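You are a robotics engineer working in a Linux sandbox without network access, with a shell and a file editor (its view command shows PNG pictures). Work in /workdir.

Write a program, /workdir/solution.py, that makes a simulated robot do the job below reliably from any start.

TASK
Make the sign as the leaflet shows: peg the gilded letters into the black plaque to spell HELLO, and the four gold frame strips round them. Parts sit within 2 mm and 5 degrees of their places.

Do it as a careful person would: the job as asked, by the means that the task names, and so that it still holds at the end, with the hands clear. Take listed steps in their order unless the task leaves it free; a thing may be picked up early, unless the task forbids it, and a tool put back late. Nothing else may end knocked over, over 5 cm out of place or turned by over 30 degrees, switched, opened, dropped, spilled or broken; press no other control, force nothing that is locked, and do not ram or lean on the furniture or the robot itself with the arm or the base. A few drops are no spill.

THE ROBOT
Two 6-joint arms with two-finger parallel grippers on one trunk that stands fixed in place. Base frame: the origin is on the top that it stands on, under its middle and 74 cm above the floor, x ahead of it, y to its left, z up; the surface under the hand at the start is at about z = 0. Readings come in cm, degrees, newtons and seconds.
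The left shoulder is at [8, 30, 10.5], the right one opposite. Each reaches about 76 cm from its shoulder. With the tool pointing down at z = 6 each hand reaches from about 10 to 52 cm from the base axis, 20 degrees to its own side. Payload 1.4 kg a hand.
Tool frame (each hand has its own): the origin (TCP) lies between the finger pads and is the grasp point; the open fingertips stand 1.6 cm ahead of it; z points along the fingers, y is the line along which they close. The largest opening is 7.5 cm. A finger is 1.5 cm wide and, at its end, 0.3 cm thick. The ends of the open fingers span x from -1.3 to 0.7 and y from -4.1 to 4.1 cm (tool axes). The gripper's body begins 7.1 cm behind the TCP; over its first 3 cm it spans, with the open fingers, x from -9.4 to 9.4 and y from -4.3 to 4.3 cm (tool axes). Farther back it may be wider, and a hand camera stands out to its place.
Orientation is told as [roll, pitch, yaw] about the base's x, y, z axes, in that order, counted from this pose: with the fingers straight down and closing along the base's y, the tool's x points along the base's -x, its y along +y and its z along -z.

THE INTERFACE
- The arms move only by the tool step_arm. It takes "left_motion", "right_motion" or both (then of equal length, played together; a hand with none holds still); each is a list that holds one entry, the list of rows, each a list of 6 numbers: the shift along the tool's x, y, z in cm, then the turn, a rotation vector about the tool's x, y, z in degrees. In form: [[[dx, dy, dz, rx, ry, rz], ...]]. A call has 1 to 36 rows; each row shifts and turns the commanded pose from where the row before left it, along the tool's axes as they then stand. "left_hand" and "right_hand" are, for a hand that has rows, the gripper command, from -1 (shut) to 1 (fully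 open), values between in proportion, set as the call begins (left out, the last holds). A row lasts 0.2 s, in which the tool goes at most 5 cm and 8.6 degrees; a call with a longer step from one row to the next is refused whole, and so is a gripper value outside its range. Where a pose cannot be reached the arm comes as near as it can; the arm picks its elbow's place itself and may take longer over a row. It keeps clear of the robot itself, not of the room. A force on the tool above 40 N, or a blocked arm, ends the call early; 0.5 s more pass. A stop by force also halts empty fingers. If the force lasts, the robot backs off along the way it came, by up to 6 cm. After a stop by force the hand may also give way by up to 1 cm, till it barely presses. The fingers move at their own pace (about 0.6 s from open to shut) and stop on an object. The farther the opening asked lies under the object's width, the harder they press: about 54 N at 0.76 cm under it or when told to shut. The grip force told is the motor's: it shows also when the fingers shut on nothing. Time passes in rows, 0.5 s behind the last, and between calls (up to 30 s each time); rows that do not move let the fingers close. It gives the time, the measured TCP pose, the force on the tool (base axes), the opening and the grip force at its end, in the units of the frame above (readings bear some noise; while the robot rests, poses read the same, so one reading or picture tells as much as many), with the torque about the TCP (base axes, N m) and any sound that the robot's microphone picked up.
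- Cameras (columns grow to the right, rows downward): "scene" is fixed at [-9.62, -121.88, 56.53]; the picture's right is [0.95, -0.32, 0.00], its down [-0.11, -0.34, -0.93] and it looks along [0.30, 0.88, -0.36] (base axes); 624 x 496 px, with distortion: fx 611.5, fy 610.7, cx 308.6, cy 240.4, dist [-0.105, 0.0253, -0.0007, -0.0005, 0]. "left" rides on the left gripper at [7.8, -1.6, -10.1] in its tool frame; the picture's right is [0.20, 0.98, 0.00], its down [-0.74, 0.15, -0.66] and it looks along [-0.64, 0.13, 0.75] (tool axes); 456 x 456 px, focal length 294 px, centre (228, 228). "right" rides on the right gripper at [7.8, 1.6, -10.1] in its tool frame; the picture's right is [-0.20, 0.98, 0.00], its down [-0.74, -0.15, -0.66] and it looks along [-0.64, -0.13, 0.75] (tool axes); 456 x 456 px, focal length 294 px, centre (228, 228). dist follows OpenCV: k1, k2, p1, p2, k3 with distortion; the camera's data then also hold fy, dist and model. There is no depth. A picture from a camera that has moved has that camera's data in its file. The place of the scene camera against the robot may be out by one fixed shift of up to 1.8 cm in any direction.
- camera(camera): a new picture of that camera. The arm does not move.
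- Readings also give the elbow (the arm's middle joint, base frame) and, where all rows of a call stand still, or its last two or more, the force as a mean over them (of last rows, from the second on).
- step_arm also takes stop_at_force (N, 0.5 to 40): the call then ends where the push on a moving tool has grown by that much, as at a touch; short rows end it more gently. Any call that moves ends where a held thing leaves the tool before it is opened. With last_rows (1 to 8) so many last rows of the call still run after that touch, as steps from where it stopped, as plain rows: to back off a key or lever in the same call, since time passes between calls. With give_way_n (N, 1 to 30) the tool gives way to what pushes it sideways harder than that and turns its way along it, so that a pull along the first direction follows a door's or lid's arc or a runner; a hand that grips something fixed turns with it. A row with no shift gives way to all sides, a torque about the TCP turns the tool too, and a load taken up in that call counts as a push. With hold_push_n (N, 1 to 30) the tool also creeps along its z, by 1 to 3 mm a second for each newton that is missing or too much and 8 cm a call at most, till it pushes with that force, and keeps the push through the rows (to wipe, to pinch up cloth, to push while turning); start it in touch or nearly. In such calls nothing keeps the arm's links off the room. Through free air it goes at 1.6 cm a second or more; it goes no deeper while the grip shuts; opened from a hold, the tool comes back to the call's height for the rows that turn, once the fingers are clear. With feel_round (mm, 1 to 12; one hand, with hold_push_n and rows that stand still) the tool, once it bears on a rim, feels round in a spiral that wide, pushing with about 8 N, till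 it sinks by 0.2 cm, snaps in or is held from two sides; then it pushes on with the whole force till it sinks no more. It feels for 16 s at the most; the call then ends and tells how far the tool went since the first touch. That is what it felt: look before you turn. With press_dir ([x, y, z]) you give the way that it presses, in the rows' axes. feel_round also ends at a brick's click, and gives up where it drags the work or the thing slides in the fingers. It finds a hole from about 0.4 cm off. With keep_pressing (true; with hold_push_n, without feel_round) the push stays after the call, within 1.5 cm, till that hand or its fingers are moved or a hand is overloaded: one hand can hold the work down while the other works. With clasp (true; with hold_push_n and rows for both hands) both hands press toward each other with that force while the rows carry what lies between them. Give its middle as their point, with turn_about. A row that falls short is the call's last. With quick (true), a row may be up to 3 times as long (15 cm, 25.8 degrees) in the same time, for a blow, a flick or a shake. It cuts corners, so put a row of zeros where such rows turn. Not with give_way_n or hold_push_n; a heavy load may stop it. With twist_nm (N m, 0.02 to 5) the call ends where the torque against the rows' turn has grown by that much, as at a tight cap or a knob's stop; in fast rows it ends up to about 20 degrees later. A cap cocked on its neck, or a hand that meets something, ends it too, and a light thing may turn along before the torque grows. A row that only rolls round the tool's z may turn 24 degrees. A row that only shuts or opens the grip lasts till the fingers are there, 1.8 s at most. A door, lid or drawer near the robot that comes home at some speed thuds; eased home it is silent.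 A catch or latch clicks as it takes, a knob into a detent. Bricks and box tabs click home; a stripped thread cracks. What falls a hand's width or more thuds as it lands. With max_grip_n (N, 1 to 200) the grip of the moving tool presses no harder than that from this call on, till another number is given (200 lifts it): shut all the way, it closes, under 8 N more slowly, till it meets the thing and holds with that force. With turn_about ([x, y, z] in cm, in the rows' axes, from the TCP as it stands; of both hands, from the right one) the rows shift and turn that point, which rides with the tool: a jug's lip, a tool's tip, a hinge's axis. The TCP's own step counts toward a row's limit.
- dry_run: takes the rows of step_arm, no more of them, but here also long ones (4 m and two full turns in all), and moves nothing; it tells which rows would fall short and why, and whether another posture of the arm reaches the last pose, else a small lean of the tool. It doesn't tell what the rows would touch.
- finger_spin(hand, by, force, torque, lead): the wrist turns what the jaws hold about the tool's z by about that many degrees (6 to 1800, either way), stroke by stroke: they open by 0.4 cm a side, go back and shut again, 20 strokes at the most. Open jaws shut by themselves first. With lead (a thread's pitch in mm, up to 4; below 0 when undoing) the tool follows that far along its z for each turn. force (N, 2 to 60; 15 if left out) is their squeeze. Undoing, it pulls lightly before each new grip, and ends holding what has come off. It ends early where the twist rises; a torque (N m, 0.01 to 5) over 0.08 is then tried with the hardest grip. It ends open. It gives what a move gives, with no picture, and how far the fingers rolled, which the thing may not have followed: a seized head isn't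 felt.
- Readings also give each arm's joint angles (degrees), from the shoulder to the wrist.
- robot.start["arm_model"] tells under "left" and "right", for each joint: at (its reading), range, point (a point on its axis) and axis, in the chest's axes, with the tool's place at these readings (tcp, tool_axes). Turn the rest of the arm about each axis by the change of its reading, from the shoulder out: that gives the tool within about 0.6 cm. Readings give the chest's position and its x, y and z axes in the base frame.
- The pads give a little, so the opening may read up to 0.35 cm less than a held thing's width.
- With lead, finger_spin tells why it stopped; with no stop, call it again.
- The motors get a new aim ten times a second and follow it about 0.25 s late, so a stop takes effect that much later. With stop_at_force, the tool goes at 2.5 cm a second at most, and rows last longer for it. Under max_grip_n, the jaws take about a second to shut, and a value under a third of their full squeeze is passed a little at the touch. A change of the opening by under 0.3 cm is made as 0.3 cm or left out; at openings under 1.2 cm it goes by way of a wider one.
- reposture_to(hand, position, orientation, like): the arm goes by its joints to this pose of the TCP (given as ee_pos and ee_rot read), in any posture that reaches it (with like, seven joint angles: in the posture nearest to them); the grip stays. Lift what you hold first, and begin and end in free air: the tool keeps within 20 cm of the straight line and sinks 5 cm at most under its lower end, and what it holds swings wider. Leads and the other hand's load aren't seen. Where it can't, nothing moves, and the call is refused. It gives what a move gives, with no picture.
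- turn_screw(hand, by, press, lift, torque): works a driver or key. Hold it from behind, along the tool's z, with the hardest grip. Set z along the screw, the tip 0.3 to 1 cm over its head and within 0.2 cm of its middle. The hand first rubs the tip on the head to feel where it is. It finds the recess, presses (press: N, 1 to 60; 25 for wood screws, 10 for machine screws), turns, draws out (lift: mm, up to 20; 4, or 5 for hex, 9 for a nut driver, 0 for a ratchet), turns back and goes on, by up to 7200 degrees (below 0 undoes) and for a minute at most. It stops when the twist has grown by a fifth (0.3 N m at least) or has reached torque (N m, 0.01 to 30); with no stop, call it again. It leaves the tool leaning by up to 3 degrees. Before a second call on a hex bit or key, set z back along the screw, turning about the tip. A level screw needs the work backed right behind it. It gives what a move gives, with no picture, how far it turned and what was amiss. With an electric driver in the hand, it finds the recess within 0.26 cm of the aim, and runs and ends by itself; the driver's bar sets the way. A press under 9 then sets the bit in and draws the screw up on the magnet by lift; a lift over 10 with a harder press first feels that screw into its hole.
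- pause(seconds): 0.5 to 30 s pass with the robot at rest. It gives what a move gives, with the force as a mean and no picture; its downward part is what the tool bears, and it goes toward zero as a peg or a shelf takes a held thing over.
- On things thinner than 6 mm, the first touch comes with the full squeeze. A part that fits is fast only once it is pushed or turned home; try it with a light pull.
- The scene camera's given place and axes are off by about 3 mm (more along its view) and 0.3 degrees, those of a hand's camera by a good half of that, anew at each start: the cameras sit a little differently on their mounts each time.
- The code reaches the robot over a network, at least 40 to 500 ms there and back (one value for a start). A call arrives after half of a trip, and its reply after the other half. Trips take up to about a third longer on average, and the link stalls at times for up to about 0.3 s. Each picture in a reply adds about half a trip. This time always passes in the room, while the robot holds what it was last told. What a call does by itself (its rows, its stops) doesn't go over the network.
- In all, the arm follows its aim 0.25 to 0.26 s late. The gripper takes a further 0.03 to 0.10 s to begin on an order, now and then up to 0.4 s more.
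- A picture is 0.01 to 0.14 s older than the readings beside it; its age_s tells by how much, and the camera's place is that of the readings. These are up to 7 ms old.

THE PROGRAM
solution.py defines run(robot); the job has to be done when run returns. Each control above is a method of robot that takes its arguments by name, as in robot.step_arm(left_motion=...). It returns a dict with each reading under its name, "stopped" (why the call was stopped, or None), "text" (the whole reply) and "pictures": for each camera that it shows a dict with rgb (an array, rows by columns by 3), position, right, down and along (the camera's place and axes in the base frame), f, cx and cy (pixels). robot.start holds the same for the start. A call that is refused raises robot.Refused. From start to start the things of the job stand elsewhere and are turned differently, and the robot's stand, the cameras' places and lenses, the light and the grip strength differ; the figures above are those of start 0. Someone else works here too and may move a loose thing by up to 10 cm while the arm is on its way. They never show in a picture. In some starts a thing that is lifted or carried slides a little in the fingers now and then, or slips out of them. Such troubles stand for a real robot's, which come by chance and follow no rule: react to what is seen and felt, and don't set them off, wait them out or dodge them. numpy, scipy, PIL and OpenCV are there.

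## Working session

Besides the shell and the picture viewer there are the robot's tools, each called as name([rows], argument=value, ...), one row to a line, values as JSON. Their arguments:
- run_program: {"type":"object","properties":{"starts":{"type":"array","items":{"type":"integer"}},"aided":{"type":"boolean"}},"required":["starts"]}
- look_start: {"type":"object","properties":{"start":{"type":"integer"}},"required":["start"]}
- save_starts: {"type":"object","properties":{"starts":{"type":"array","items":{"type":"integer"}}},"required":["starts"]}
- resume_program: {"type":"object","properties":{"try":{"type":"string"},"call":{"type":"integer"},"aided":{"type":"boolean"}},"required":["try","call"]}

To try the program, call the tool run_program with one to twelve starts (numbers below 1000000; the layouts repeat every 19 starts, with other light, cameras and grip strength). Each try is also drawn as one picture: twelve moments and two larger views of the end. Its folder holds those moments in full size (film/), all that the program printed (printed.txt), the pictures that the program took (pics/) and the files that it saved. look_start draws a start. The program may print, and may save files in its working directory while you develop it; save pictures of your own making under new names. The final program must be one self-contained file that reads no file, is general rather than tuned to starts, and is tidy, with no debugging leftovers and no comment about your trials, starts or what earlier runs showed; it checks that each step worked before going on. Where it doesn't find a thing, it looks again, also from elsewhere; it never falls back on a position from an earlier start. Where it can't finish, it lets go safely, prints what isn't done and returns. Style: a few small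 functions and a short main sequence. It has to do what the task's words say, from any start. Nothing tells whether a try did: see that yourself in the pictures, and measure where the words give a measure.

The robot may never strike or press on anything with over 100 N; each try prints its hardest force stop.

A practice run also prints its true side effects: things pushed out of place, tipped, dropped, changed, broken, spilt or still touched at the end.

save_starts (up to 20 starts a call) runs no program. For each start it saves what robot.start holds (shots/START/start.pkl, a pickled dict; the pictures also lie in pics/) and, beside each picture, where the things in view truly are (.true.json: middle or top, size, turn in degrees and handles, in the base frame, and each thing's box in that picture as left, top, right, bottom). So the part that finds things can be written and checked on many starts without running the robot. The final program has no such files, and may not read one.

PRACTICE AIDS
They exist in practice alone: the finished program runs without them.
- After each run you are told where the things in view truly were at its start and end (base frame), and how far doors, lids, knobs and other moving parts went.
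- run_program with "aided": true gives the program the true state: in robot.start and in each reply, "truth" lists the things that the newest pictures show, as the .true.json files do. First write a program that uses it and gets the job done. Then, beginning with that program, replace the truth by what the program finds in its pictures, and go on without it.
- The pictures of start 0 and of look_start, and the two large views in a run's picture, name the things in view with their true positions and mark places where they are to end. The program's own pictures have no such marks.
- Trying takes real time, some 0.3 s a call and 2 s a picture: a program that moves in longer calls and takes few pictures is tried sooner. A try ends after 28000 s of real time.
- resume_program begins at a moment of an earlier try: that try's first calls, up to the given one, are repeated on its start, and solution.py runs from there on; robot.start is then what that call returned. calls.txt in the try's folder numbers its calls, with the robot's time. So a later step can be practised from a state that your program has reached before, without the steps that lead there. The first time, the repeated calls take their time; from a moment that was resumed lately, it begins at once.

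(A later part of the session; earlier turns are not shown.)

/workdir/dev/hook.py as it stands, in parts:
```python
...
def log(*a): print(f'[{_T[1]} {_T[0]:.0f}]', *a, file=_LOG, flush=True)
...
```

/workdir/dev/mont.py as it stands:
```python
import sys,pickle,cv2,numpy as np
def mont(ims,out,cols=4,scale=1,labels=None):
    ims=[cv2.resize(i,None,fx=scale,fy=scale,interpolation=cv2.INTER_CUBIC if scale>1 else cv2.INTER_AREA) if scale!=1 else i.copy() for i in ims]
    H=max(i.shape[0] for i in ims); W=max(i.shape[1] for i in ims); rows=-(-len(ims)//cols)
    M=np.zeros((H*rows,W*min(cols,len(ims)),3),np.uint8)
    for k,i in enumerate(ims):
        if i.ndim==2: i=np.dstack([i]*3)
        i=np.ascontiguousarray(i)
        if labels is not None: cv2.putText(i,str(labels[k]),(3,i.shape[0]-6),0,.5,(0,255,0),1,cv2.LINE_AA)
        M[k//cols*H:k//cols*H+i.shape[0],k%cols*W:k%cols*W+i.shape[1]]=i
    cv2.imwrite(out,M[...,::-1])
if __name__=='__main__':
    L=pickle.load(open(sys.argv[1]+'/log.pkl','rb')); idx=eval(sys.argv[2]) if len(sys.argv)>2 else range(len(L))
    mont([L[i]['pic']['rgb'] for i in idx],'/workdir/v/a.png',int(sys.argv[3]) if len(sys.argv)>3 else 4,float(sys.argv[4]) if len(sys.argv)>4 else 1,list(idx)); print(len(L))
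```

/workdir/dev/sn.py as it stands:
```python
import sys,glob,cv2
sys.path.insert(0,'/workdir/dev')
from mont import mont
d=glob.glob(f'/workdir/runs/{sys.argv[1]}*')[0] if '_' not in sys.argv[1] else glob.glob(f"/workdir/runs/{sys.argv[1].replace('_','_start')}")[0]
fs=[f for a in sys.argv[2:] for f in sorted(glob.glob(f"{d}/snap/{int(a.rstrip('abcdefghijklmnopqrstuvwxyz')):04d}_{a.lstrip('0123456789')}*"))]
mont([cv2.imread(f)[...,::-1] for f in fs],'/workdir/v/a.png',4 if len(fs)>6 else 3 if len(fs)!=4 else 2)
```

```bash
cd /workdir && awk -F'[][ ]' '$2>=165 && $2<=330' runs/026_start76/log.txt | cut -c1-200 | head -120
```

```text
[166 396] inspect short strip [  41.7   -43.55    0.98 -177.91   20.19    0.6 ] 53 [('sh', 43)] 0.55 0.67
[166 396] chosen H right 4.8 [   0.     -0.35    2.   -119.27  119.27   15.7 ] 3.6 part [  26.83  -35.92    1.86   -0.37    0.99 -178.88]
[171 409] sight [-0.05 -0.06 -0.04 -0.28  0.12 -0.11] 0.67 0.95
[173 411] sight [-0.   -0.09 -0.03 -0.12  0.01 -0.17] 0.66 0.94
[175 415] gripped 3.6 3.48 53.8 [-0.07 -0.04  0.03 -0.01 -0.28 -0.32] [-2.6  2.3  3.9]
[178 418]   in hand [ 0.08 -0.03 -0.02  0.06 -0.01  0.05] 0.73 0.91
[178 418] == checkpoint peg
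[181 424]   sign [-0.54 -0.28  0.09 -0.2   0.06 -0.11] 0.44 142 0.7
[181 424]   in hand [-0.   -0.    0.01  0.02  0.17 -0.06] 0.66 0.98
[183 426]   sign [-0.76 -0.19  0.09 -0.17 -0.11  0.18] 0.44 122 0.7
[183 426]   in hand [ 0.   -0.   -0.01  0.09 -0.1   0.06] 0.62 0.99
[183 426] line up [0.06 0.29 0.04 0.03 0.27 0.05] [-0.3  0.3  2.3]
[185 429]   sign [-0.78 -0.18  0.1  -0.14 -0.14  0.18] 0.43 119 0.7
[185 429]   in hand [ 0.    0.   -0.    0.07 -0.09 -0.01] 0.62 0.99
[185 429] line up [ 0.09  0.18 -0.01  0.07  0.17 -0.  ] [ 0.4 -0.9  2.4]
[187 431]   sign [-0.75 -0.18  0.13 -0.17 -0.2   0.12] 0.42 115 0.7
[187 431]   in hand [-0.    0.    0.    0.07 -0.09 -0.04] 0.62 0.99
[187 431] line up [ 0.1   0.05 -0.11  0.1   0.05 -0.1 ] [-0.1 -0.5  1.4]
[188 433]   stopped: stopped in row 5 (right hand): the force on the tool changed by as much as was asked; the commanded pose now lies on the row's line, as far along as the tool got
[188 433]   at [ 0.1  -0.05  0.37  0.11 -0.04  0.37] [-0.6 -1.4  0. ]
[189 451]   felt: ['the right tool went since the first touch: [0.06, -0.01, -0.01]']
[189 451]   at [0.19 0.17 0.3  0.2  0.18 0.24] [-2.8 -3.1  6.8]
[190 452]   stopped: stopped in row 5 (right hand): the force on the tool changed by as much as was asked; the commanded pose now lies on the row's line, as far along as the tool got
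[190 452]   pushed [0.17 0.19 0.36 0.17 0.19 0.28] [-2.1 -2.3  2.3]
[195 458]   sign [-0.15  0.03 -0.17 -0.08 -0.03  0.18] 0.71 151 0.7
[197 462]   sign [-0.02 -0.25 -0.17 -0.2   0.01 -0.33] 0.56 60 0.7
[197 462] seated H [0.25 0.03] 0.23 0.89; [0.7  0.65] 0.28 0.92; [0.77 0.81] 0.71 1.00; flip 2.6
[199 465]   sign [-0.09  0.02 -0.17 -0.02  0.02  0.02] 0.74 67 0.7
[199 465] seated H [0.05 0.23] 0.15 0.92; [0.63 0.6 ] 0.31 0.93; [0.77 0.8 ] 0.70 1.00; flip 2.1
[199 465] SETBACK the H is not home 
[217 498] inspect H [ 29.33   5.09   3.22   0.03   0.04 -88.16] 57 [('H', 42), ('E', 39)] 0.71 0.97
[217 498] == checkpoint H
[217 498] chosen H left -193.4 [   0.      0.      1.78  127.28 -127.28    0.  ] 3.6 part [ 29.33   5.09   3.22   0.03   0.04 -88.16]
[222 512] sight [-0.02 -0.03  0.02  0.47 -0.2   0.08] 0.58 1.0
[224 514] sight [-0.03  0.   -0.04 -0.07 -0.07 -0.08] 0.54 1.0
[227 518] gripped 3.6 3.48 54.1 [ 0.07 -0.05  0.03  0.12  0.05  0.19] [ 3.9 -2.9  3.9]
[230 521]   in hand [-0.1   0.03 -0.04  0.06  0.04 -0.02] 0.59 0.96
[230 521] == checkpoint peg
[233 524]   sign [ 0.02  0.03  0.02 -0.03 -0.04  0.14] 0.67 133 0.7
[233 524]   in hand [-0.    0.    0.01  0.04 -0.24 -0.01] 0.44 0.98
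[235 526]   sign [ 0.05  0.   -0.02 -0.06 -0.07  0.17] 0.66 130 0.7
[235 526]   in hand [-0.   -0.    0.   -0.01 -0.14  0.04] 0.49 0.99
[235 526] line up [0.21 0.05 0.1  0.22 0.05 0.11] [-0.6 -0.6  1.5]
[237 529]   sign [ 0.06  0.02 -0.03 -0.07  0.    0.25] 0.64 128 0.7
[237 529]   in hand [ 0.   -0.   -0.   -0.01  0.07 -0.01] 0.48 0.99
[237 529] line up [-0.01 -0.04 -0.01 -0.01 -0.05  0.01] [0.4 0.3 2.1]
[238 531]   at [ 0.03 -0.05 -0.03  0.02 -0.06 -0.01] [0.8 0.  6.4]
[239 533]   stopped: stopped in row 6 (left hand): the force on the tool changed by as much as was asked; the commanded pose now lies on the row's line, as far along as the tool got
[239 533]   pushed [ 0.12 -0.15 -0.03  0.1  -0.16  0.  ] [-1.   1.2  3.8]
[244 538]   sign [-0.01 -0.02  0.01 -0.14 -0.06 -0.03] 0.72 154 0.7
[246 542]   sign [ 0.15  0.04  0.07 -0.13  0.01  0.08] 0.79 138 0.7
[246 542] seated H [-0.02  0.  ] 0.57 0.95; [-0.01  0.01] 0.57 0.95; [0.53 0.39] 0.33 0.92; flip 2.3
[246 542] == checkpoint E
[246 542] chosen E left 4.7 [  0.     0.     1.78   0.   180.     0.  ] 5 part [ 19.33  14.12   0.93  14.1  -14.14  37.53]
[251 551] sight [ 0.04  0.14 -0.07 -0.85  2.16  1.03] 0.63 0.95
[253 553] sight [-0.    0.02 -0.05  0.03  0.97  0.58] 0.63 0.95
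[257 559] gripped 5 4.92 53.9 [-0.04 -0.02 -0.03 -0.29 -0.37 -0.24] [-0.2  0.3  0.8]
[260 562]   in hand [ 0.14  0.04 -0.01  0.15  0.37  0.38] 0.62 0.94
[260 562] == checkpoint peg
[263 569]   sign [-0.03 -0.03  0.01 -0.15 -0.21 -0.18] 0.64 97 0.7
[263 569]   in hand [ 0.01 -0.01 -0.02  0.02 -0.5  -0.26] 0.45 0.98
[265 572]   sign [ 0.02  0.   -0.07 -0.15 -0.17 -0.07] 0.65 89 0.7
[265 572]   in hand [-0.01  0.    0.01 -0.07 -0.19 -0.11] 0.45 0.98
[265 572] line up [ 0.12 -0.01  0.29  0.13 -0.    0.3 ] [0.2 0.4 1.9]
[267 574]   sign [ 0.02  0.01 -0.08 -0.2  -0.17 -0.04] 0.63 89 0.7
[267 574]   in hand [-0.    0.   -0.   -0.1  -0.12 -0.12] 0.41 0.99
[267 574] line up [-0.09 -0.12  0.06 -0.08 -0.12  0.07] [-0.5 -0.6  1.4]
[269 577]   sign [-0.01 -0.02 -0.07 -0.16 -0.14 -0.12] 0.63 87 0.7
[269 577]   in hand [-0.01 -0.    0.02 -0.11  0.16  0.01] 0.44 0.99
[269 577] line up [-0.05  0.08 -0.1  -0.05  0.08 -0.14] [-0.2 -0.3  1. ]
[270 578]   stopped: stopped in row 4 (left hand): the force on the tool changed by as much as was asked; the commanded pose now lies on the row's line, as far along as the tool got
[270 578]   at [0.05 0.12 0.81 0.05 0.12 0.76] [-2.2  3.2 -0.2]
[271 596]   felt: ['the left tool went since the first touch: [0.02, -0.02, 0.06]']
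[271 596]   at [-0.07  0.07 -0.   -0.01  0.11 -0.03] [ 0.5 -3.5 11.4]
[272 598]   pushed [-0.12  0.08 -0.21 -0.07  0.11 -0.26] [ 0.4 -1.4 22.7]
[277 603]   sign [ 0.02  0.    0.01 -0.14 -0.13 -0.08] 0.73 113 0.7
[279 606]   sign [-0.11 -0.01 -0.02 -0.11  0.06 -0.3 ] 0.71 129 0.7
[279 606] seated E [ 0.02 -0.  ] 0.57 1.00; [0.03 0.01] 0.58 1.00; [0.06 0.23] 0.36 0.99; flip 2.7
[279 606] == checkpoint L
[279 606] chosen L left 40.9 [ -1.25   0.15  -0.6  -11.77  11.77  89.44] 1.1 part [  17.01   28.36    1.3    26.29 -177.82    0.43]
[284 618] sight [ 0.03  0.1   0.08 -0.61 -0.06 -0.08] 0.6 0.93
[286 620] sight [-0.03  0.04  0.02  0.04 -0.08  0.03] 0.64 0.91
[288 623] gripped 1.1 1.0 53.9 [ 0.11  0.09 -0.    0.11  0.46  0.1 ] [-1.3  0.2  3.3]
[291 626]   in hand [-0.11  0.03 -0.01 -0.03  0.34 -0.1 ] 0.52 0.85
[291 626] handover right [ -1.25   0.     1.78 180.    -0.     0.  ] 5 [ 21.09  -0.55  21.1   56.46  88.78 -95.82] 1.275479646807395
[291 626] == checkpoint hand
[293 633]   in hand [-0.01 -0.    0.01 -0.02 -0.19  0.03] 0.63 0.9
[297 640] sight [-0.36  0.01  0.07  0.27  0.1   0.44] 0.75 0.95
[299 642] sight [ 0.05 -0.01 -0.03 -0.02 -0.02  0.06] 0.79 0.95
[301 646] gripped 5 4.88 53.7 [-0.07 -0.06  0.1  -0.02 -0.33  0.05] [-1.5 -2.2  0.9]
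[306 656]   in hand [ 0.08 -0.04 -0.1   0.03 -0.01  0.02] 0.82 0.94
[306 656] == checkpoint peg
[308 665]   stopped: stopped in row 4 (right hand): the held thing left the tool; the commanded pose is now the measured one
[309 665]   sign [-0.04 -0.06 -0.18 -0.19  0.06  0.08] 0.8 90 0.7
[309 665] SETBACK the L slipped out of the fingers 
[330 705] inspect L [ 29.57  -3.97   3.01  -4.33 -19.04 -87.16] 37 [('E', 21), ('O', 17)] 0.63 0.99
```

```bash
cd /workdir && python dev/sn.py 026_76 180s 181s 182s 183s 186s 187s 195s 197s 233s && ls runs/026_start76/snap | sed -n 1,200p | grep -E '^01[89]' ; ls runs/026_start7*/rec.pkl runs/026_start8*/rec.pkl; cat src/b_shapes.py
```

```text
0181_hand0.jpg
0181_sign.jpg
0183_hand0.jpg
0183_sign.jpg
0185_hand0.jpg
0185_sign.jpg
0187_hand0.jpg
0187_sign.jpg
0195_sign.jpg
0197_seated0.jpg
0197_seated1.jpg
0197_sign.jpg
0199_seated0.jpg
0199_seated1.jpg
0199_seated2.jpg
0199_sign.jpg
# ------------------------------------------------------------------------------------------- parts
# A part's frame lies in its underside, x along the word and z up; the plaque's lies in its top.

THICK, PEG_LENGTH, PEG_RADIUS, HOLE_RADIUS = 1.4, 0.8, 0.28, 0.33
LETTER_PEGS = [(-1.25, 1.95), (1.25, -1.95)]
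HALF_TURN = pose(rot(180 * Z))


def rectangle(x0, y0, x1, y1):
    return [(x0, y0), (x1, y0), (x1, y1), (x0, y1)]


def arc(centre, radius, start, stop, count):
    turns = np.radians(np.linspace(start, stop, count))
    return [(centre[0] + radius * np.cos(t), centre[1] + radius * np.sin(t)) for t in turns]


def circle(centre, radius):
    return arc(centre, radius, 0, 330, 12)


def prism_edges(loop, low, high, step):
    """Samples along the edges of an extruded outline: point, tangent, left and right face normal."""
    loop = np.c_[loop, np.zeros(len(loop))]
    sides = np.roll(loop, -1, 0) - loop
    normals = np.cross(unit(sides), Z)
    rows = []
    for corner, side, normal, before in zip(loop, sides, normals, np.roll(normals, 1, 0)):
        rise = (high - low) * Z
        for start, along, left, right in ((corner + high * Z, side, Z, normal), (corner + low * Z, side, normal, -Z),
                                          (corner + low * Z, rise, before, normal)):
            count = max(1, round(norm(along) / step))
            rows += [(start + along * (k + 0.5) / count, unit(along), left, right) for k in range(count)]
    return np.array(rows)


class Prism:
    """A convex outline extruded along z."""

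    def __init__(self, outline, low, high):
        flat = np.c_[outline, np.zeros(len(outline))]
        normals = np.cross(unit(np.roll(flat, -1, 0) - flat), Z)
        self.corners = np.vstack([flat + low * Z, flat + high * Z])
        self.normals = np.vstack([normals, Z, -Z])
        self.offsets = np.r_[(normals * flat).sum(1), high, -low]

    def moved(self, T):
        other = copy.copy(self)
        other.corners, other.normals = apply(T, self.corners), self.normals @ T[:3, :3].T
        other.offsets = self.offsets + other.normals @ T[:3, 3]
        return other

    def distance(self, points):
        return (points @ self.normals.T - self.offsets).max(-1)

    def hides(self, points, eye):
        """Whether the prism stands between each point and the eye."""
        gap = self.offsets - 0.01 - points @ self.normals.T
        rate = (eye - points) @ self.normals.T
        reach = gap / np.where(np.abs(rate) < 1e-9, 1e-9, rate)
        return np.where(rate < 0, reach, 0).max(1) < np.where(rate < 0, 1, reach).min(1)


class Shape:
    """A flat part: its outlines, the same cut into convex pieces, its pegs and where to pinch it.

    A pinch is (x, y, closing axis, width); the first `firm` of them are good for pegging the part in.
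    """

    def __init__(self, colour, loops, pieces, pegs, pinches=(), firm=0, symmetric=False, heights=(0, THICK)):
        self.colour, self.pinches, self.firm = colour, pinches, firm
        self.twins = [pose(), HALF_TURN] if symmetric else [pose()]
        self.pegs = np.array([(x, y, -PEG_LENGTH) for x, y in pegs])
        self.body = [Prism(piece, *heights) for piece in pieces]
        self.dowels = [Prism(circle(peg, PEG_RADIUS), -PEG_LENGTH, 0) for peg in pegs]
        self.corners = np.vstack([prism.corners for prism in self.body + self.dowels])
        self.length = np.ptp(self.corners, axis=0).max()
        self.middle = np.mean(heights) * Z
        self.edges = np.vstack([prism_edges(loop, *heights, 0.25 if self.length < 20 else 0.4) for loop in loops]
                               + [prism_edges(circle(peg, PEG_RADIUS), -PEG_LENGTH, 0, 0.25) for peg in pegs])
        self.patches, self.areas = self.surface(loops, *heights)
        self.skin = np.vstack([self.edges[::2, 0], self.corners[::2]])

    def distance(self, points):
        return np.min([prism.distance(points) for prism in self.body + self.dowels], 0)

    def surface(self, loops, low, high):
        """Small patches that make up the body's faces: their middles, and their normals times their areas."""
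        cells = grid(*[span(a + 0.28, b - 0.28, 0.65) for a, b in zip(self.corners.min(0), self.corners.max(0))][:2])
        cells = np.c_[cells, np.full(len(cells), (low + high) / 2)]
        cells = cells[self.distance(cells) < 0] * (1, 1, 0)
        area = sum(cv2.contourArea(np.float32(loop), True) for loop in loops) / len(cells)
        rows = [(cell + z * Z, area * way * Z) for cell in cells for z, way in ((low, -1), (high, 1))]
        for loop in loops:
            for a, b in zip(np.c_[loop, np.zeros(len(loop))], np.roll(np.c_[loop, np.zeros(len(loop))], -1, 0)):
                count = int(norm(b - a) / 0.7) + 1
                rows += [(a + (b - a) * (k + 0.5) / count + (low + part * (high - low)) * Z,
                          np.cross(b - a, Z) * (high - low) / 2 / count) for k in range(count) for part in (0.25, 0.75)]
        return np.moveaxis(np.float32(rows), 1, 0)


def letter_h():
    half = [(-1.8, -2.5), (-0.7, -2.5), (-0.7, -0.55), (0.7, -0.55), (0.7, -2.5), (1.8, -2.5)]
    pieces = [rectangle(-1.8, -2.5, -0.7, 2.5), rectangle(0.7, -2.5, 1.8, 2.5), rectangle(-1, -0.55, 1, 0.55)]
    pinches = [(0, 0, X, 3.6), (-1.25, 0, Y, 5), (1.25, 0, Y, 5), (0, 1.7, X, 3.6), (0, -1.7, X, 3.6),
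               (1.25, 1.7, Z, THICK), (-1.25, -1.7, Z, THICK), (1.25, 0, Z, THICK), (-1.25, 0, Z, THICK)]
    return Shape("magenta", [half + [(-x, -y) for x, y in half]], pieces, LETTER_PEGS, pinches, 3, True)


def letter_e():
    half = [(-1.8, -2.5), (1.8, -2.5), (1.8, -1.4), (-0.7, -1.4), (-0.7, -0.55), (1.2, -0.55)]
    pieces = [rectangle(-1.8, -2.5, -0.7, 2.5), rectangle(-1.8, -2.5, 1.8, -1.4), rectangle(-1.8, 1.4, 1.8, 2.5),
              rectangle(-1.8, -0.55, 1.2, 0.55)]
    pinches = [(0, 0, Y, 5), (-1.1, 0, Y, 5), (1.1, 0, Y, 5), (0, 1.95, X, 3.6), (0, -1.95, X, 3.6),
               (1.1, 1.95, Z, THICK), (-1.25, -1.8, Z, THICK), (-1.25, 0, Z, THICK)]
    return Shape("magenta", [half + [(x, -y) for x, y in half[::-1]]], pieces, LETTER_PEGS, pinches, 3)


def letter_l():
    loop = [(-1.8, -2.5), (1.8, -2.5), (1.8, -1.4), (-0.7, -1.4), (-0.7, 2.5), (-1.8, 2.5)]
    pieces = [rectangle(-1.8, -2.5, -0.7, 2.5), rectangle(-1.8, -2.5, 1.8, -1.4)]
    pinches = [(-1.25, 0.5, X, 1.1), (-1.25, 0, Y, 5), (-1.25, 1.7, X, 1.1), (1.1, -1.95, Y, 1.1),
               (0, -1.95, X, 3.6), (-1.25, -1.8, Z, THICK), (-1.25, 0, Z, THICK)]
    return Shape("magenta", [loop], pieces, LETTER_PEGS, pinches, 2)


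def letter_o():
    half = arc((1, 1.7), 0.8, 0, 90, 5) + arc((-1, 1.7), 0.8, 90, 180, 5)
    cap = half + [(-1.8, 1.4), (1.8, 1.4)]
    pieces = [cap, [(-x, -y) for x, y in cap], rectangle(-1.8, -1.7, -0.7, 1.7), rectangle(0.7, -1.7, 1.8, 1.7)]
    loops = [half + [(-x, -y) for x, y in half], rectangle(-0.7, -1.4, 0.7, 1.4)[::-1]]
    pinches = [(0, 0, Y, 5), (0, 0, X, 3.6), (0, 1.2, X, 3.6), (0, -1.2, X, 3.6),
               (0.4, 1.95, Z, THICK), (-0.4, -1.95, Z, THICK), (1.25, 0, Z, THICK), (-1.25, 0, Z, THICK)]
    return Shape("magenta", loops, pieces, LETTER_PEGS, pinches, 2, True)


def strip(half, peg, firm, other):
    """A mitred strip with its long side toward +y; it is pinched at the `firm` and `other` places.

    Its edges are rounded, so it looks a shade slimmer than it is.
    """
    loop = [(1.21 - half, -0.58), (half - 1.21, -0.58), (half - 0.05, 0.58), (0.05 - half, 0.58)]
    pinches = [(x, 0, Y, 1.2) for x in firm + other]
    pinches += [(x, 0, Z, THICK) for x in firm + other if abs(abs(x) - peg) > 1.3]
    return Shape("gold", [loop], [loop], [(-peg, 0), (peg, 0)], pinches, len(firm), heights=(0.02, THICK - 0.02))


SHAPES = {"H": letter_h(), "E": letter_e(), "L": letter_l(), "O": letter_o(),
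          "long strip": strip(14.95, 12, [0], [-3.5, 3.5, -7, 7]),
          "short strip": strip(5.55, 2.2, [0], [-2, 2, -3.7, 3.7])}
SEATS = [(name, shift((4.8 * (k - 2), 0, 0))) for k, name in enumerate("HELLO")]
SEATS += [(name, pose(rot(turn * Z)) @ shift(out * Y))
          for name, out, turns in (("long strip", 5, (0, 180)), ("short strip", 14.4, (90, 270))) for turn in turns]
KIT = collections.Counter(name for name, _ in SEATS)
HOLES = np.vstack([apply(seat, SHAPES[name].pegs) * (1, 1, 0) for name, seat in SEATS])
PLAQUE = Shape("black", [rectangle(-15, -5.6, 15, 5.6)], [rectangle(-15, -5.6, 15, 5.6)], [], heights=(-1.3, 0))
PLAQUE_TOP = 2.4


class Part:
    """A letter or strip: its pose, its pose in the tool's frame while held, and its seat once pegged in."""

    def __init__(self, name, T):
        self.name, self.shape, self.pose = name, SHAPES[name], T
        self.in_hand = self.width = self.seat = None

    def hulls(self):
        return [apply(self.pose, prism.corners) for prism in self.shape.body + self.shape.dowels]

    def distance(self, points):
        return self.shape.distance(apply(inv(self.pose), points))


def sign_shape(parts):
    """The plaque with the rims of its holes and the parts that are pegged into it, as one shape."""
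    sign = copy.copy(PLAQUE)
    rims = np.vstack([prism_edges(circle(hole, HOLE_RADIUS)[::-1], -1, 0, 9)[::3] for hole in HOLES])
    edges = [PLAQUE.edges, rims]
    for part in parts:
        if part.seat is not None:
            edges.append(part.shape.edges @ part.seat[:3, :3].T + np.outer([1, 0, 0, 0], part.seat[:3, 3]))
            sign.body = sign.body + [prism.moved(part.seat) for prism in part.shape.body]
    sign.edges = np.vstack(edges)
    return sign

ls: cannot access 'runs/026_start7*/rec.pkl': No such file or directory
ls: cannot access 'runs/026_start8*/rec.pkl': No such file or directory
```

View /workdir/v/a.png

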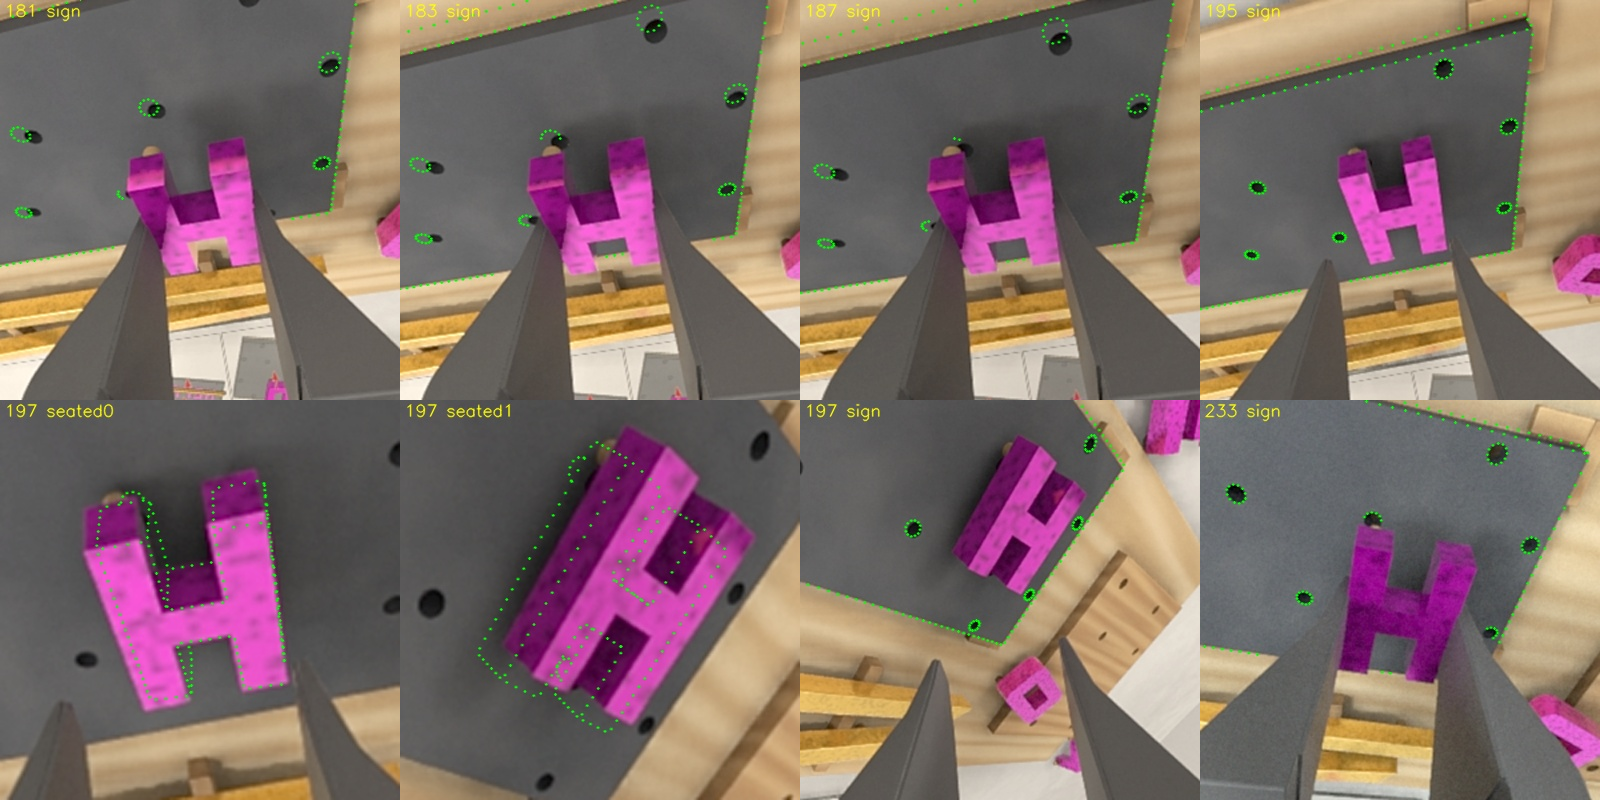

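```bash
cd /workdir && find runs -name rec.pkl | xargs ls -la | tail -30; cat > dev/t71.py <<'E'
import glob,re,numpy as np
rows=[]
for f in sorted(glob.glob('/workdir/runs/02[236]_*/log.txt')):
    for l in open(f):
        m=re.match(r'\[(\d+) \d+\]\s+sign \[(.*?)\] (\S+) (\S+) ?(\S*)',l)
        if m:
            v=np.array(m[2].split(),float); rows.append((f.split('/')[-2],int(m[1]),v,float(m[3]),m[5]))
print(len(rows))
c=np.array([r[3] for r in rows]); print(np.percentile(c,[0,.5,1,2,5,25,50,90]))
d=np.array([np.hypot(*r[2][:2]) for r in rows]); print(np.percentile(d,[50,90,95,99,99.5,100]))
for r in rows:
    if r[3]<0.47 or np.hypot(*r[2][:2])>0.5: print(r)
E
python dev/t71.py | cut -c1-150 | head -120
```

```text
-rw-r--r-- 1 agent agent  9618991 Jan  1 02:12 runs/008_start3/rec.pkl
-rw-r--r-- 1 agent agent  2905001 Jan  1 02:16 runs/009_start3/rec.pkl
-rw-r--r-- 1 agent agent  3482987 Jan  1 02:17 runs/010_start3/rec.pkl
-rw-r--r-- 1 agent agent  3584191 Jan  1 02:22 runs/011_start3/rec.pkl
-rw-r--r-- 1 agent agent 26904290 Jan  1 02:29 runs/012_start0/rec.pkl
-rw-r--r-- 1 agent agent 29589387 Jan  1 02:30 runs/012_start13/rec.pkl
-rw-r--r-- 1 agent agent 24674586 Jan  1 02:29 runs/012_start15/rec.pkl
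-rw-r--r-- 1 agent agent 40119746 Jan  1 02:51 runs/013_start3/rec.pkl
-rw-r--r-- 1 agent agent 15561738 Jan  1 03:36 runs/015_start3/rec.pkl
-rw-r--r-- 1 agent agent 34701080 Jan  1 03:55 runs/016_start18/rec.pkl
-rw-r--r-- 1 agent agent   293670 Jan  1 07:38 runs/017_start0/rec.pkl
-rw-r--r-- 1 agent agent 11263903 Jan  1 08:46 runs/018_start0/rec.pkl
-rw-r--r-- 1 agent agent  3554719 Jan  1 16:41 runs/024_start63/rec.pkl
-rw-r--r-- 1 agent agent  5889620 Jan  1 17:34 runs/025_start68/rec.pkl
2930
[0.04 0.39 0.42 0.45 0.5  0.59 0.65 0.76]
[0.10198039 0.19416488 0.23323808 0.40177433 0.43589298 0.80049984]
('022_start21', 218, array([-0.61, -0.2 ,  0.1 , -0.09, -0.23,  0.19]), 0.42, '')
('022_start21', 222, array([-0.57, -0.28,  0.13, -0.07, -0.23,  0.01]), 0.42, '')
('022_start21', 231, array([-0.64, -0.23,  0.14, -0.07, -0.33,  0.09]), 0.42, '')
('022_start21', 237, array([-0.6 , -0.32,  0.16, -0.03, -0.26,  0.02]), 0.41, '')
('022_start24', 381, array([-0.11,  0.02,  0.04,  0.12,  0.08, -0.09]), 0.45, '')
('022_start30', 184, array([-0.27, -0.08, -0.08,  0.04, -0.36,  0.34]), 0.43, '')
('022_start30', 188, array([-0.25, -0.09, -0.05,  0.11, -0.47,  0.23]), 0.44, '')
('022_start56', 426, array([-0.08, -0.04, -0.  , -0.  , -0.04, -0.17]), 0.41, '')
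('022_start56', 467, array([-0.24, -0.05, -0.14,  0.18,  1.13, -0.41]), 0.42, '')
('022_start56', 508, array([-0.2 , -0.05,  0.03, -0.02,  0.04, -0.01]), 0.39, '')
('023_start63', 772, array([-0.3 ,  0.22, -0.  , -0.  ,  0.02,  0.17]), 0.05, '')
('023_start63', 773, array([-0.39, -0.5 , -0.  ,  0.02,  0.  ,  0.13]), 0.05, '')
('023_start63', 782, array([-0.09,  0.3 ,  0.  ,  0.04, -0.  ,  0.19]), 0.04, '')
('023_start63', 783, array([-0.4 , -0.52,  0.01,  0.02,  0.  ,  0.18]), 0.05, '')
('023_start63', 792, array([0.16, 0.06, 0.01, 0.01, 0.01, 0.22]), 0.05, '')
('023_start63', 793, array([-0.41, -0.5 , -0.  ,  0.01, -0.01,  0.01]), 0.05, '')
('023_start63', 802, array([ 0.35,  0.27,  0.06,  0.13,  0.05, -0.06]), 0.06, '')
('023_start63', 803, array([-0.4 , -0.47,  0.01,  0.02, -0.02, -0.05]), 0.05, '')
('023_start63', 812, array([ 0.38,  0.27,  0.03,  0.04,  0.04, -0.31]), 0.07, '')
('023_start63', 813, array([-0.16, -0.37,  0.01,  0.05, -0.  , -0.06]), 0.05, '')
('023_start65', 379, array([-0.05, -0.04,  0.03, -0.17,  0.07, -0.2 ]), 0.44, '')
('023_start65', 468, array([ 0.02, -0.04,  0.03,  0.  ,  0.02,  0.11]), 0.42, '')
('026_start76', 181, array([-0.54, -0.28,  0.09, -0.2 ,  0.06, -0.11]), 0.44, '0.7')
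('026_start76', 183, array([-0.76, -0.19,  0.09, -0.17, -0.11,  0.18]), 0.44, '0.7')
('026_start76', 185, array([-0.78, -0.18,  0.1 , -0.14, -0.14,  0.18]), 0.43, '0.7')
('026_start76', 187, array([-0.75, -0.18,  0.13, -0.17, -0.2 ,  0.12]), 0.42, '0.7')
('026_start76', 562, array([-0.05, -0.07,  0.  ,  0.02,  0.  ,  0.06]), 0.4, '0')
('026_start76', 565, array([-0.06, -0.05, -0.01,  0.02,  0.02,  0.2 ]), 0.38, '0')
('026_start77', 384, array([-0.17,  0.05,  0.03,  0.18, -0.09,  0.05]), 0.44, '0.3')
('026_start77', 386, array([-0.17,  0.03,  0.03,  0.16, -0.07,  0.02]), 0.45, '0')
('026_start77', 386, array([-0.16,  0.04,  0.02,  0.16, -0.07,  0.01]), 0.45, '0.35')
('026_start77', 389, array([-0.18,  0.09,  0.05,  0.22, -0.14,  0.22]), 0.43, '0')
('026_start77', 389, array([-0.17,  0.1 ,  0.03,  0.22, -0.16,  0.17]), 0.43, '0.35')
('026_start77', 392, array([-0.19,  0.08,  0.06,  0.25, -0.12,  0.19]), 0.45, '0')
('026_start77', 392, array([-0.19,  0.09,  0.05,  0.25, -0.13,  0.19]), 0.45, '0.35')
('026_start77', 395, array([-0.18,  0.09,  0.04,  0.19, -0.14,  0.08]), 0.45, '0')
('026_start77', 395, array([-0.17,  0.1 ,  0.02,  0.18, -0.15,  0.07]), 0.45, '0.35')
('026_start83', 472, array([-0.16, -0.26,  0.01, -0.02,  0.01, -0.52]), 0.32, '0')
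('026_start83', 472, array([-0.19, -0.31, -0.01,  0.01,  0.07, -0.08]), 0.43, '0.35')
('026_start83', 475, array([-0.11, -0.09, -0.02, -0.03, -0.05, -1.4 ]), 0.44, '0')
('026_start84', 333, array([-0.07, -0.05, -0.01, -0.01,  0.02, -0.13]), 0.45, '0.3')
('026_start84', 338, array([-0.11, -0.07,  0.01,  0.  ,  0.04, -0.13]), 0.43, '0')
('026_start84', 338, array([-0.11, -0.07,  0.01,  0.  ,  0.04, -0.13]), 0.43, '0.35')
('026_start84', 341, array([-0.1 , -0.05,  0.  ,  0.02,  0.03, -0.12]), 0.42, '0')
('026_start84', 341, array([-0.1 , -0.05,  0.  ,  0.02,  0.03, -0.12]), 0.42, '0.35')
('026_start84', 344, array([-0.08, -0.05,  0.01,  0.04,  0.01, -0.16]), 0.44, '0')
('026_start84', 344, array([-0.08, -0.05,  0.01,  0.04,  0.01, -0.16]), 0.44, '0.35')
('026_start84', 347, array([-0.06,  0.  ,  0.01,  0.04,  0.02, -0.08]), 0.43, '0')
('026_start84', 347, array([-0.06,  0.  ,  0.01,  0.04,  0.02, -0.08]), 0.43, '0.35')
('026_start84', 374, array([-0.12, -0.05,  0.01,  0.02,  0.24, -0.33]), 0.44, '0.3')
('026_start84', 376, array([-0.13, -0.04,  0.01,  0.01,  0.23, -0.41]), 0.45, '0')
('026_start84', 376, array([-0.13, -0.04,  0.01,  0.01,  0.23, -0.41]), 0.45, '0.35')
('026_start84', 379, array([-0.07, -0.07,  0.01,  0.02,  0.19, -0.46]), 0.46, '0')
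('026_start84', 379, array([-0.07, -0.07,  0.01,  0.02,  0.19, -0.46]), 0.46, '0.35')
('026_start84', 388, array([-0.06, -0.06,  0.  ,  0.01,  0.18, -0.36]), 0.45, '0')
('026_start84', 388, array([-0.06, -0.06,  0.  ,  0.01,  0.17, -0.36]), 0.45, '0.35')
('026_start84', 415, array([-0.12, -0.19, -0.02,  0.02,  0.04, -0.16]), 0.4, '0.3')
('026_start84', 417, array([-0.14, -0.15, -0.02,  0.01,  0.04, -0.13]), 0.38, '0')
('026_start84', 417, array([-0.14, -0.13, -0.01,  0.02,  0.04, -0.08]), 0.39, '0.35')
('026_start84', 486, array([-0.11,  0.01, -0.04, -0.2 , -0.06, -0.19]), 0.45, '0.3')
('026_start84', 488, array([-0.11,  0.03, -0.06, -0.19, -0.07, -0.17]), 0.45, '0')
('026_start84', 488, array([-0.11,  0.03, -0.06, -0.19, -0.07, -0.17]), 0.45, '0.35')
('026_start84', 491, array([-0.1 ,  0.01, -0.04, -0.2 , -0.2 , -0.14]), 0.41, '0')
('026_start84', 491, array([-0.1 ,  0.01, -0.04, -0.2 , -0.2 , -0.14]), 0.41, '0.35')
('026_start84', 494, array([-0.1 ,  0.02, -0.01, -0.2 , -0.32, -0.11]), 0.42, '0')
('026_start84', 494, array([-0.1 ,  0.02, -0.01, -0.2 , -0.32, -0.11]), 0.42, '0.35')
('026_start84', 497, array([-0.1 ,  0.01, -0.03, -0.22, -0.36, -0.13]), 0.42, '0')
('026_start84', 497, array([-0.1 ,  0.01, -0.03, -0.22, -0.36, -0.13]), 0.42, '0.35')
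('026_start85', 498, array([-0.07, -0.4 ,  0.03, -0.01,  0.02, -0.06]), 0.44, '0')
('026_start85', 498, array([-0.07, -0.41,  0.02, -0.  ,  0.02, -0.05]), 0.45, '0.35')
('026_start85', 501, array([-0.07, -0.37,  0.04, -0.02,  0.02, -0.12]), 0.4, '0')
('026_start85', 501, array([-0.07, -0.4 ,  0.02, -0.  ,  0.02, -0.08]), 0.44, '0.35')
('026_start85', 504, array([-0.08, -0.15,  0.02, -0.  ,  0.03,  0.01]), 0.42, '0')
('026_start85', 507, array([-0.01, -0.34,  0.03, -0.04,  0.02, -0.16]), 0.37, '0')
```

```bash
cd /workdir && awk -F'[][ ]' '$2>=490 && $2<=520' runs/026_start85/log.txt | cut -c1-170; echo; awk -F'[][ ]' '$2>=464 && $2<=490' runs/026_start83/log.txt | cut -c1-170; python - <<'E'
import sys,glob,cv2
sys.path.insert(0,'/workdir/dev')
from mont import mont
fs=[f for d,cs in (('85',(496,498,501,504,507)),('83',(470,472,475))) for c in cs for f in glob.glob(f'/workdir/runs/026_start{d}/snap/{c:04d}_sign.jpg')]
mont([cv2.imread(f)[...,::-1] for f in fs],'/workdir/v/a.png',4)
E
```

```text
[493 868]   sign [-0.1  -0.16  0.02  0.02  0.02 -0.12] 0.48 5 0.3
[494 868]   sign [ 0.2  -0.15 -0.03  0.21 -0.37 -0.24] 0.59 -33 0.7
[495 868]   sign [-0.12 -0.13  0.02  0.02  0.02 -0.18] 0.49 6 0
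[495 868]   sign [-0.12 -0.13  0.02  0.02  0.02 -0.18] 0.49 6 0.35
[495 868]   in hand [ 0.05 -0.02 -0.11 -0.36 -0.2   0.29] 0.67 0.69
[497 870]   sign [ 0.27 -0.15  0.01  0.24 -0.51 -0.35] 0.6 -30 0.7
[498 870]   sign [-0.07 -0.4   0.03 -0.01  0.02 -0.06] 0.44 -3 0
[498 870]   sign [-0.07 -0.41  0.02 -0.    0.02 -0.05] 0.45 -3 0.35
[498 870]   in hand [ 0.13 -0.02  0.23  0.1   0.29 -0.08] 0.59 0.69
[498 870] line up [ 0.05 -0.08 -0.38  0.05 -0.08 -0.4 ] [3.2 8.6 1.3]
[500 873]   sign [ 0.1  -0.09  0.01  0.29 -0.47 -0.12] 0.59 -32 0.7
[501 873]   sign [-0.07 -0.37  0.04 -0.02  0.02 -0.12] 0.4 1 0
[501 873]   sign [-0.07 -0.4   0.02 -0.    0.02 -0.08] 0.44 2 0.35
[501 873]   in hand [-0.09 -0.01  0.07  0.17  0.64  0.12] 0.59 0.7
[501 873] line up [ 0.21 -0.1   0.06  0.21 -0.13  0.02] [2.9 8.8 1.3]
[503 876]   sign [ 0.27 -0.18 -0.04  0.23 -0.49 -0.37] 0.61 -30 0.7
[504 876]   sign [-0.08 -0.15  0.02 -0.    0.03  0.01] 0.42 0 0
[504 876]   sign [-0.06 -0.39  0.02  0.    0.03 -0.12] 0.47 3 0.35
[504 876]   in hand [-0.03  0.01 -0.04  0.12 -0.44 -0.19] 0.63 0.71
[504 876] line up [-0.15  0.02  0.22 -0.15  0.04  0.22] [2.4 8.3 3.7]
[506 878]   sign [ 0.31 -0.21 -0.06  0.24 -0.43 -0.4 ] 0.61 -31 0.7
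[507 878]   sign [-0.01 -0.34  0.03 -0.04  0.02 -0.16] 0.37 2 0
[507 878]   sign [-0.02 -0.41  0.02  0.    0.03 -0.07] 0.47 3 0.35
[507 878]   in hand [ 0.02  0.01 -0.05  0.05 -0.26 -0.22] 0.61 0.72
[507 878] line up [-0.23  0.08  0.21 -0.23  0.11  0.22] [1.1 6.8 4.4]
[509 881]   sign [ 0.09 -0.1  -0.13  0.25 -0.03 -0.42] 0.52 -36 0.7
[510 881]   sign [-0.04 -0.42  0.01  0.    0.02 -0.06] 0.66 -3 0
[510 881]   sign [-0.04 -0.43 -0.01  0.01  0.02 -0.05] 0.66 -3 0.35
[510 881]   in hand [ 0.11 -0.03 -0.02  0.07  7.02  0.04] 0.53 0.64
[510 881]   at [-0.19  0.01  0.95 -0.22  0.06  0.49] [ 0.4  3.4 11.2]
[516 891]   sign [ 0.24 -0.16 -0.04  0.25 -0.32 -0.28] 0.6 -30 0.7
[517 891]   sign [-0.06 -0.41  0.01 -0.01  0.03  0.01] 0.63 -4 0
[517 891]   sign [-0.06 -0.42 -0.    0.    0.03  0.02] 0.64 -4 0.35
[517 891]   in hand [ 0.17 -0.05  0.22  0.14 -1.99 -0.08] 0.54 0.63
[517 891]   at [-0.24  0.02 -0.04 -0.25  0.03 -0.14] [ 0.2  0.8 -0.5]
[519 897]   pushed [-0.39  0.05 -0.23 -0.39  0.08 -0.34] [ 0.7  3.2 13.4]

[467 886]   sign [-0.12 -0.05  0.07 -0.01  0.02 -0.07] 0.55 6 0.3
[468 886]   sign [-0.03 -0.05 -0.06  0.12  0.01  0.02] 0.55 -33 0.7
[469 886]   sign [-0.14 -0.03  0.06 -0.01  0.02 -0.15] 0.56 6 0
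[469 886]   sign [-0.14 -0.03  0.06 -0.01  0.02 -0.15] 0.56 6 0.35
[469 886]   in hand [ 0.06 -0.05 -0.02 -0.07  0.83  0.69] 0.62 0.75
[471 890]   sign [ 0.13 -0.15 -0.08  0.1  -0.28 -0.01] 0.55 -33 0.7
[472 890]   sign [-0.16 -0.26  0.01 -0.02  0.01 -0.52] 0.32 -7 0
[472 890]   sign [-0.19 -0.31 -0.01  0.01  0.07 -0.08] 0.43 -5 0.35
[472 890]   in hand [-0.06 -0.01  0.23 -0.14  0.02 -0.05] 0.61 0.78
[472 890] line up [ 0.04 -0.02 -0.16  0.04 -0.04 -0.16] [3.1 7.3 1.1]
[474 892]   sign [ 0.09 -0.17 -0.11  0.06 -0.28  0.04] 0.54 -31 0.7
[475 892]   sign [-0.11 -0.09 -0.02 -0.03 -0.05 -1.4 ] 0.44 -10 0
[475 892]   sign [-0.19 -0.32 -0.02 -0.01  0.1  -0.15] 0.63 -7 0.35
[475 892]   in hand [ 0.05 -0.02  0.04 -0.24 -0.61 -0.15] 0.65 0.8
[475 892]   at [ 0.1  -0.02 -0.15  0.1  -0.02 -0.09] [2.2 5.9 4.4]
[477 898]   pushed [ 0.01 -0.03 -0.4   0.01 -0.02 -0.33] [ 1.5  4.4 11.3]
[482 903]   sign [-0.04 -0.02 -0.11  0.   -0.24  0.18] 0.54 -30 0.7
[484 907]   sign [ 0.11 -0.17 -0.03  0.01  0.27 -0.06] 0.48 0 0.7
[484 907] seated short strip [-0.04 -0.03] 0.54 0.88; [-0.03 -0.02] 0.53 0.88; [0.71 0.9 ] 0.32 0.67; flip 2.6
[484 907] == checkpoint short strip
[484 907] chosen short strip right 34.4 [   0.      1.35    0.7    -0.   -127.28  127.28] 1.4 part [ 24.95 -34.99   1.55  90.3  -16.97 -17.43]
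[489 920] sight [-0.18 -0.04 -0.   -0.17  0.04 -0.32] 0.58 0.85
```

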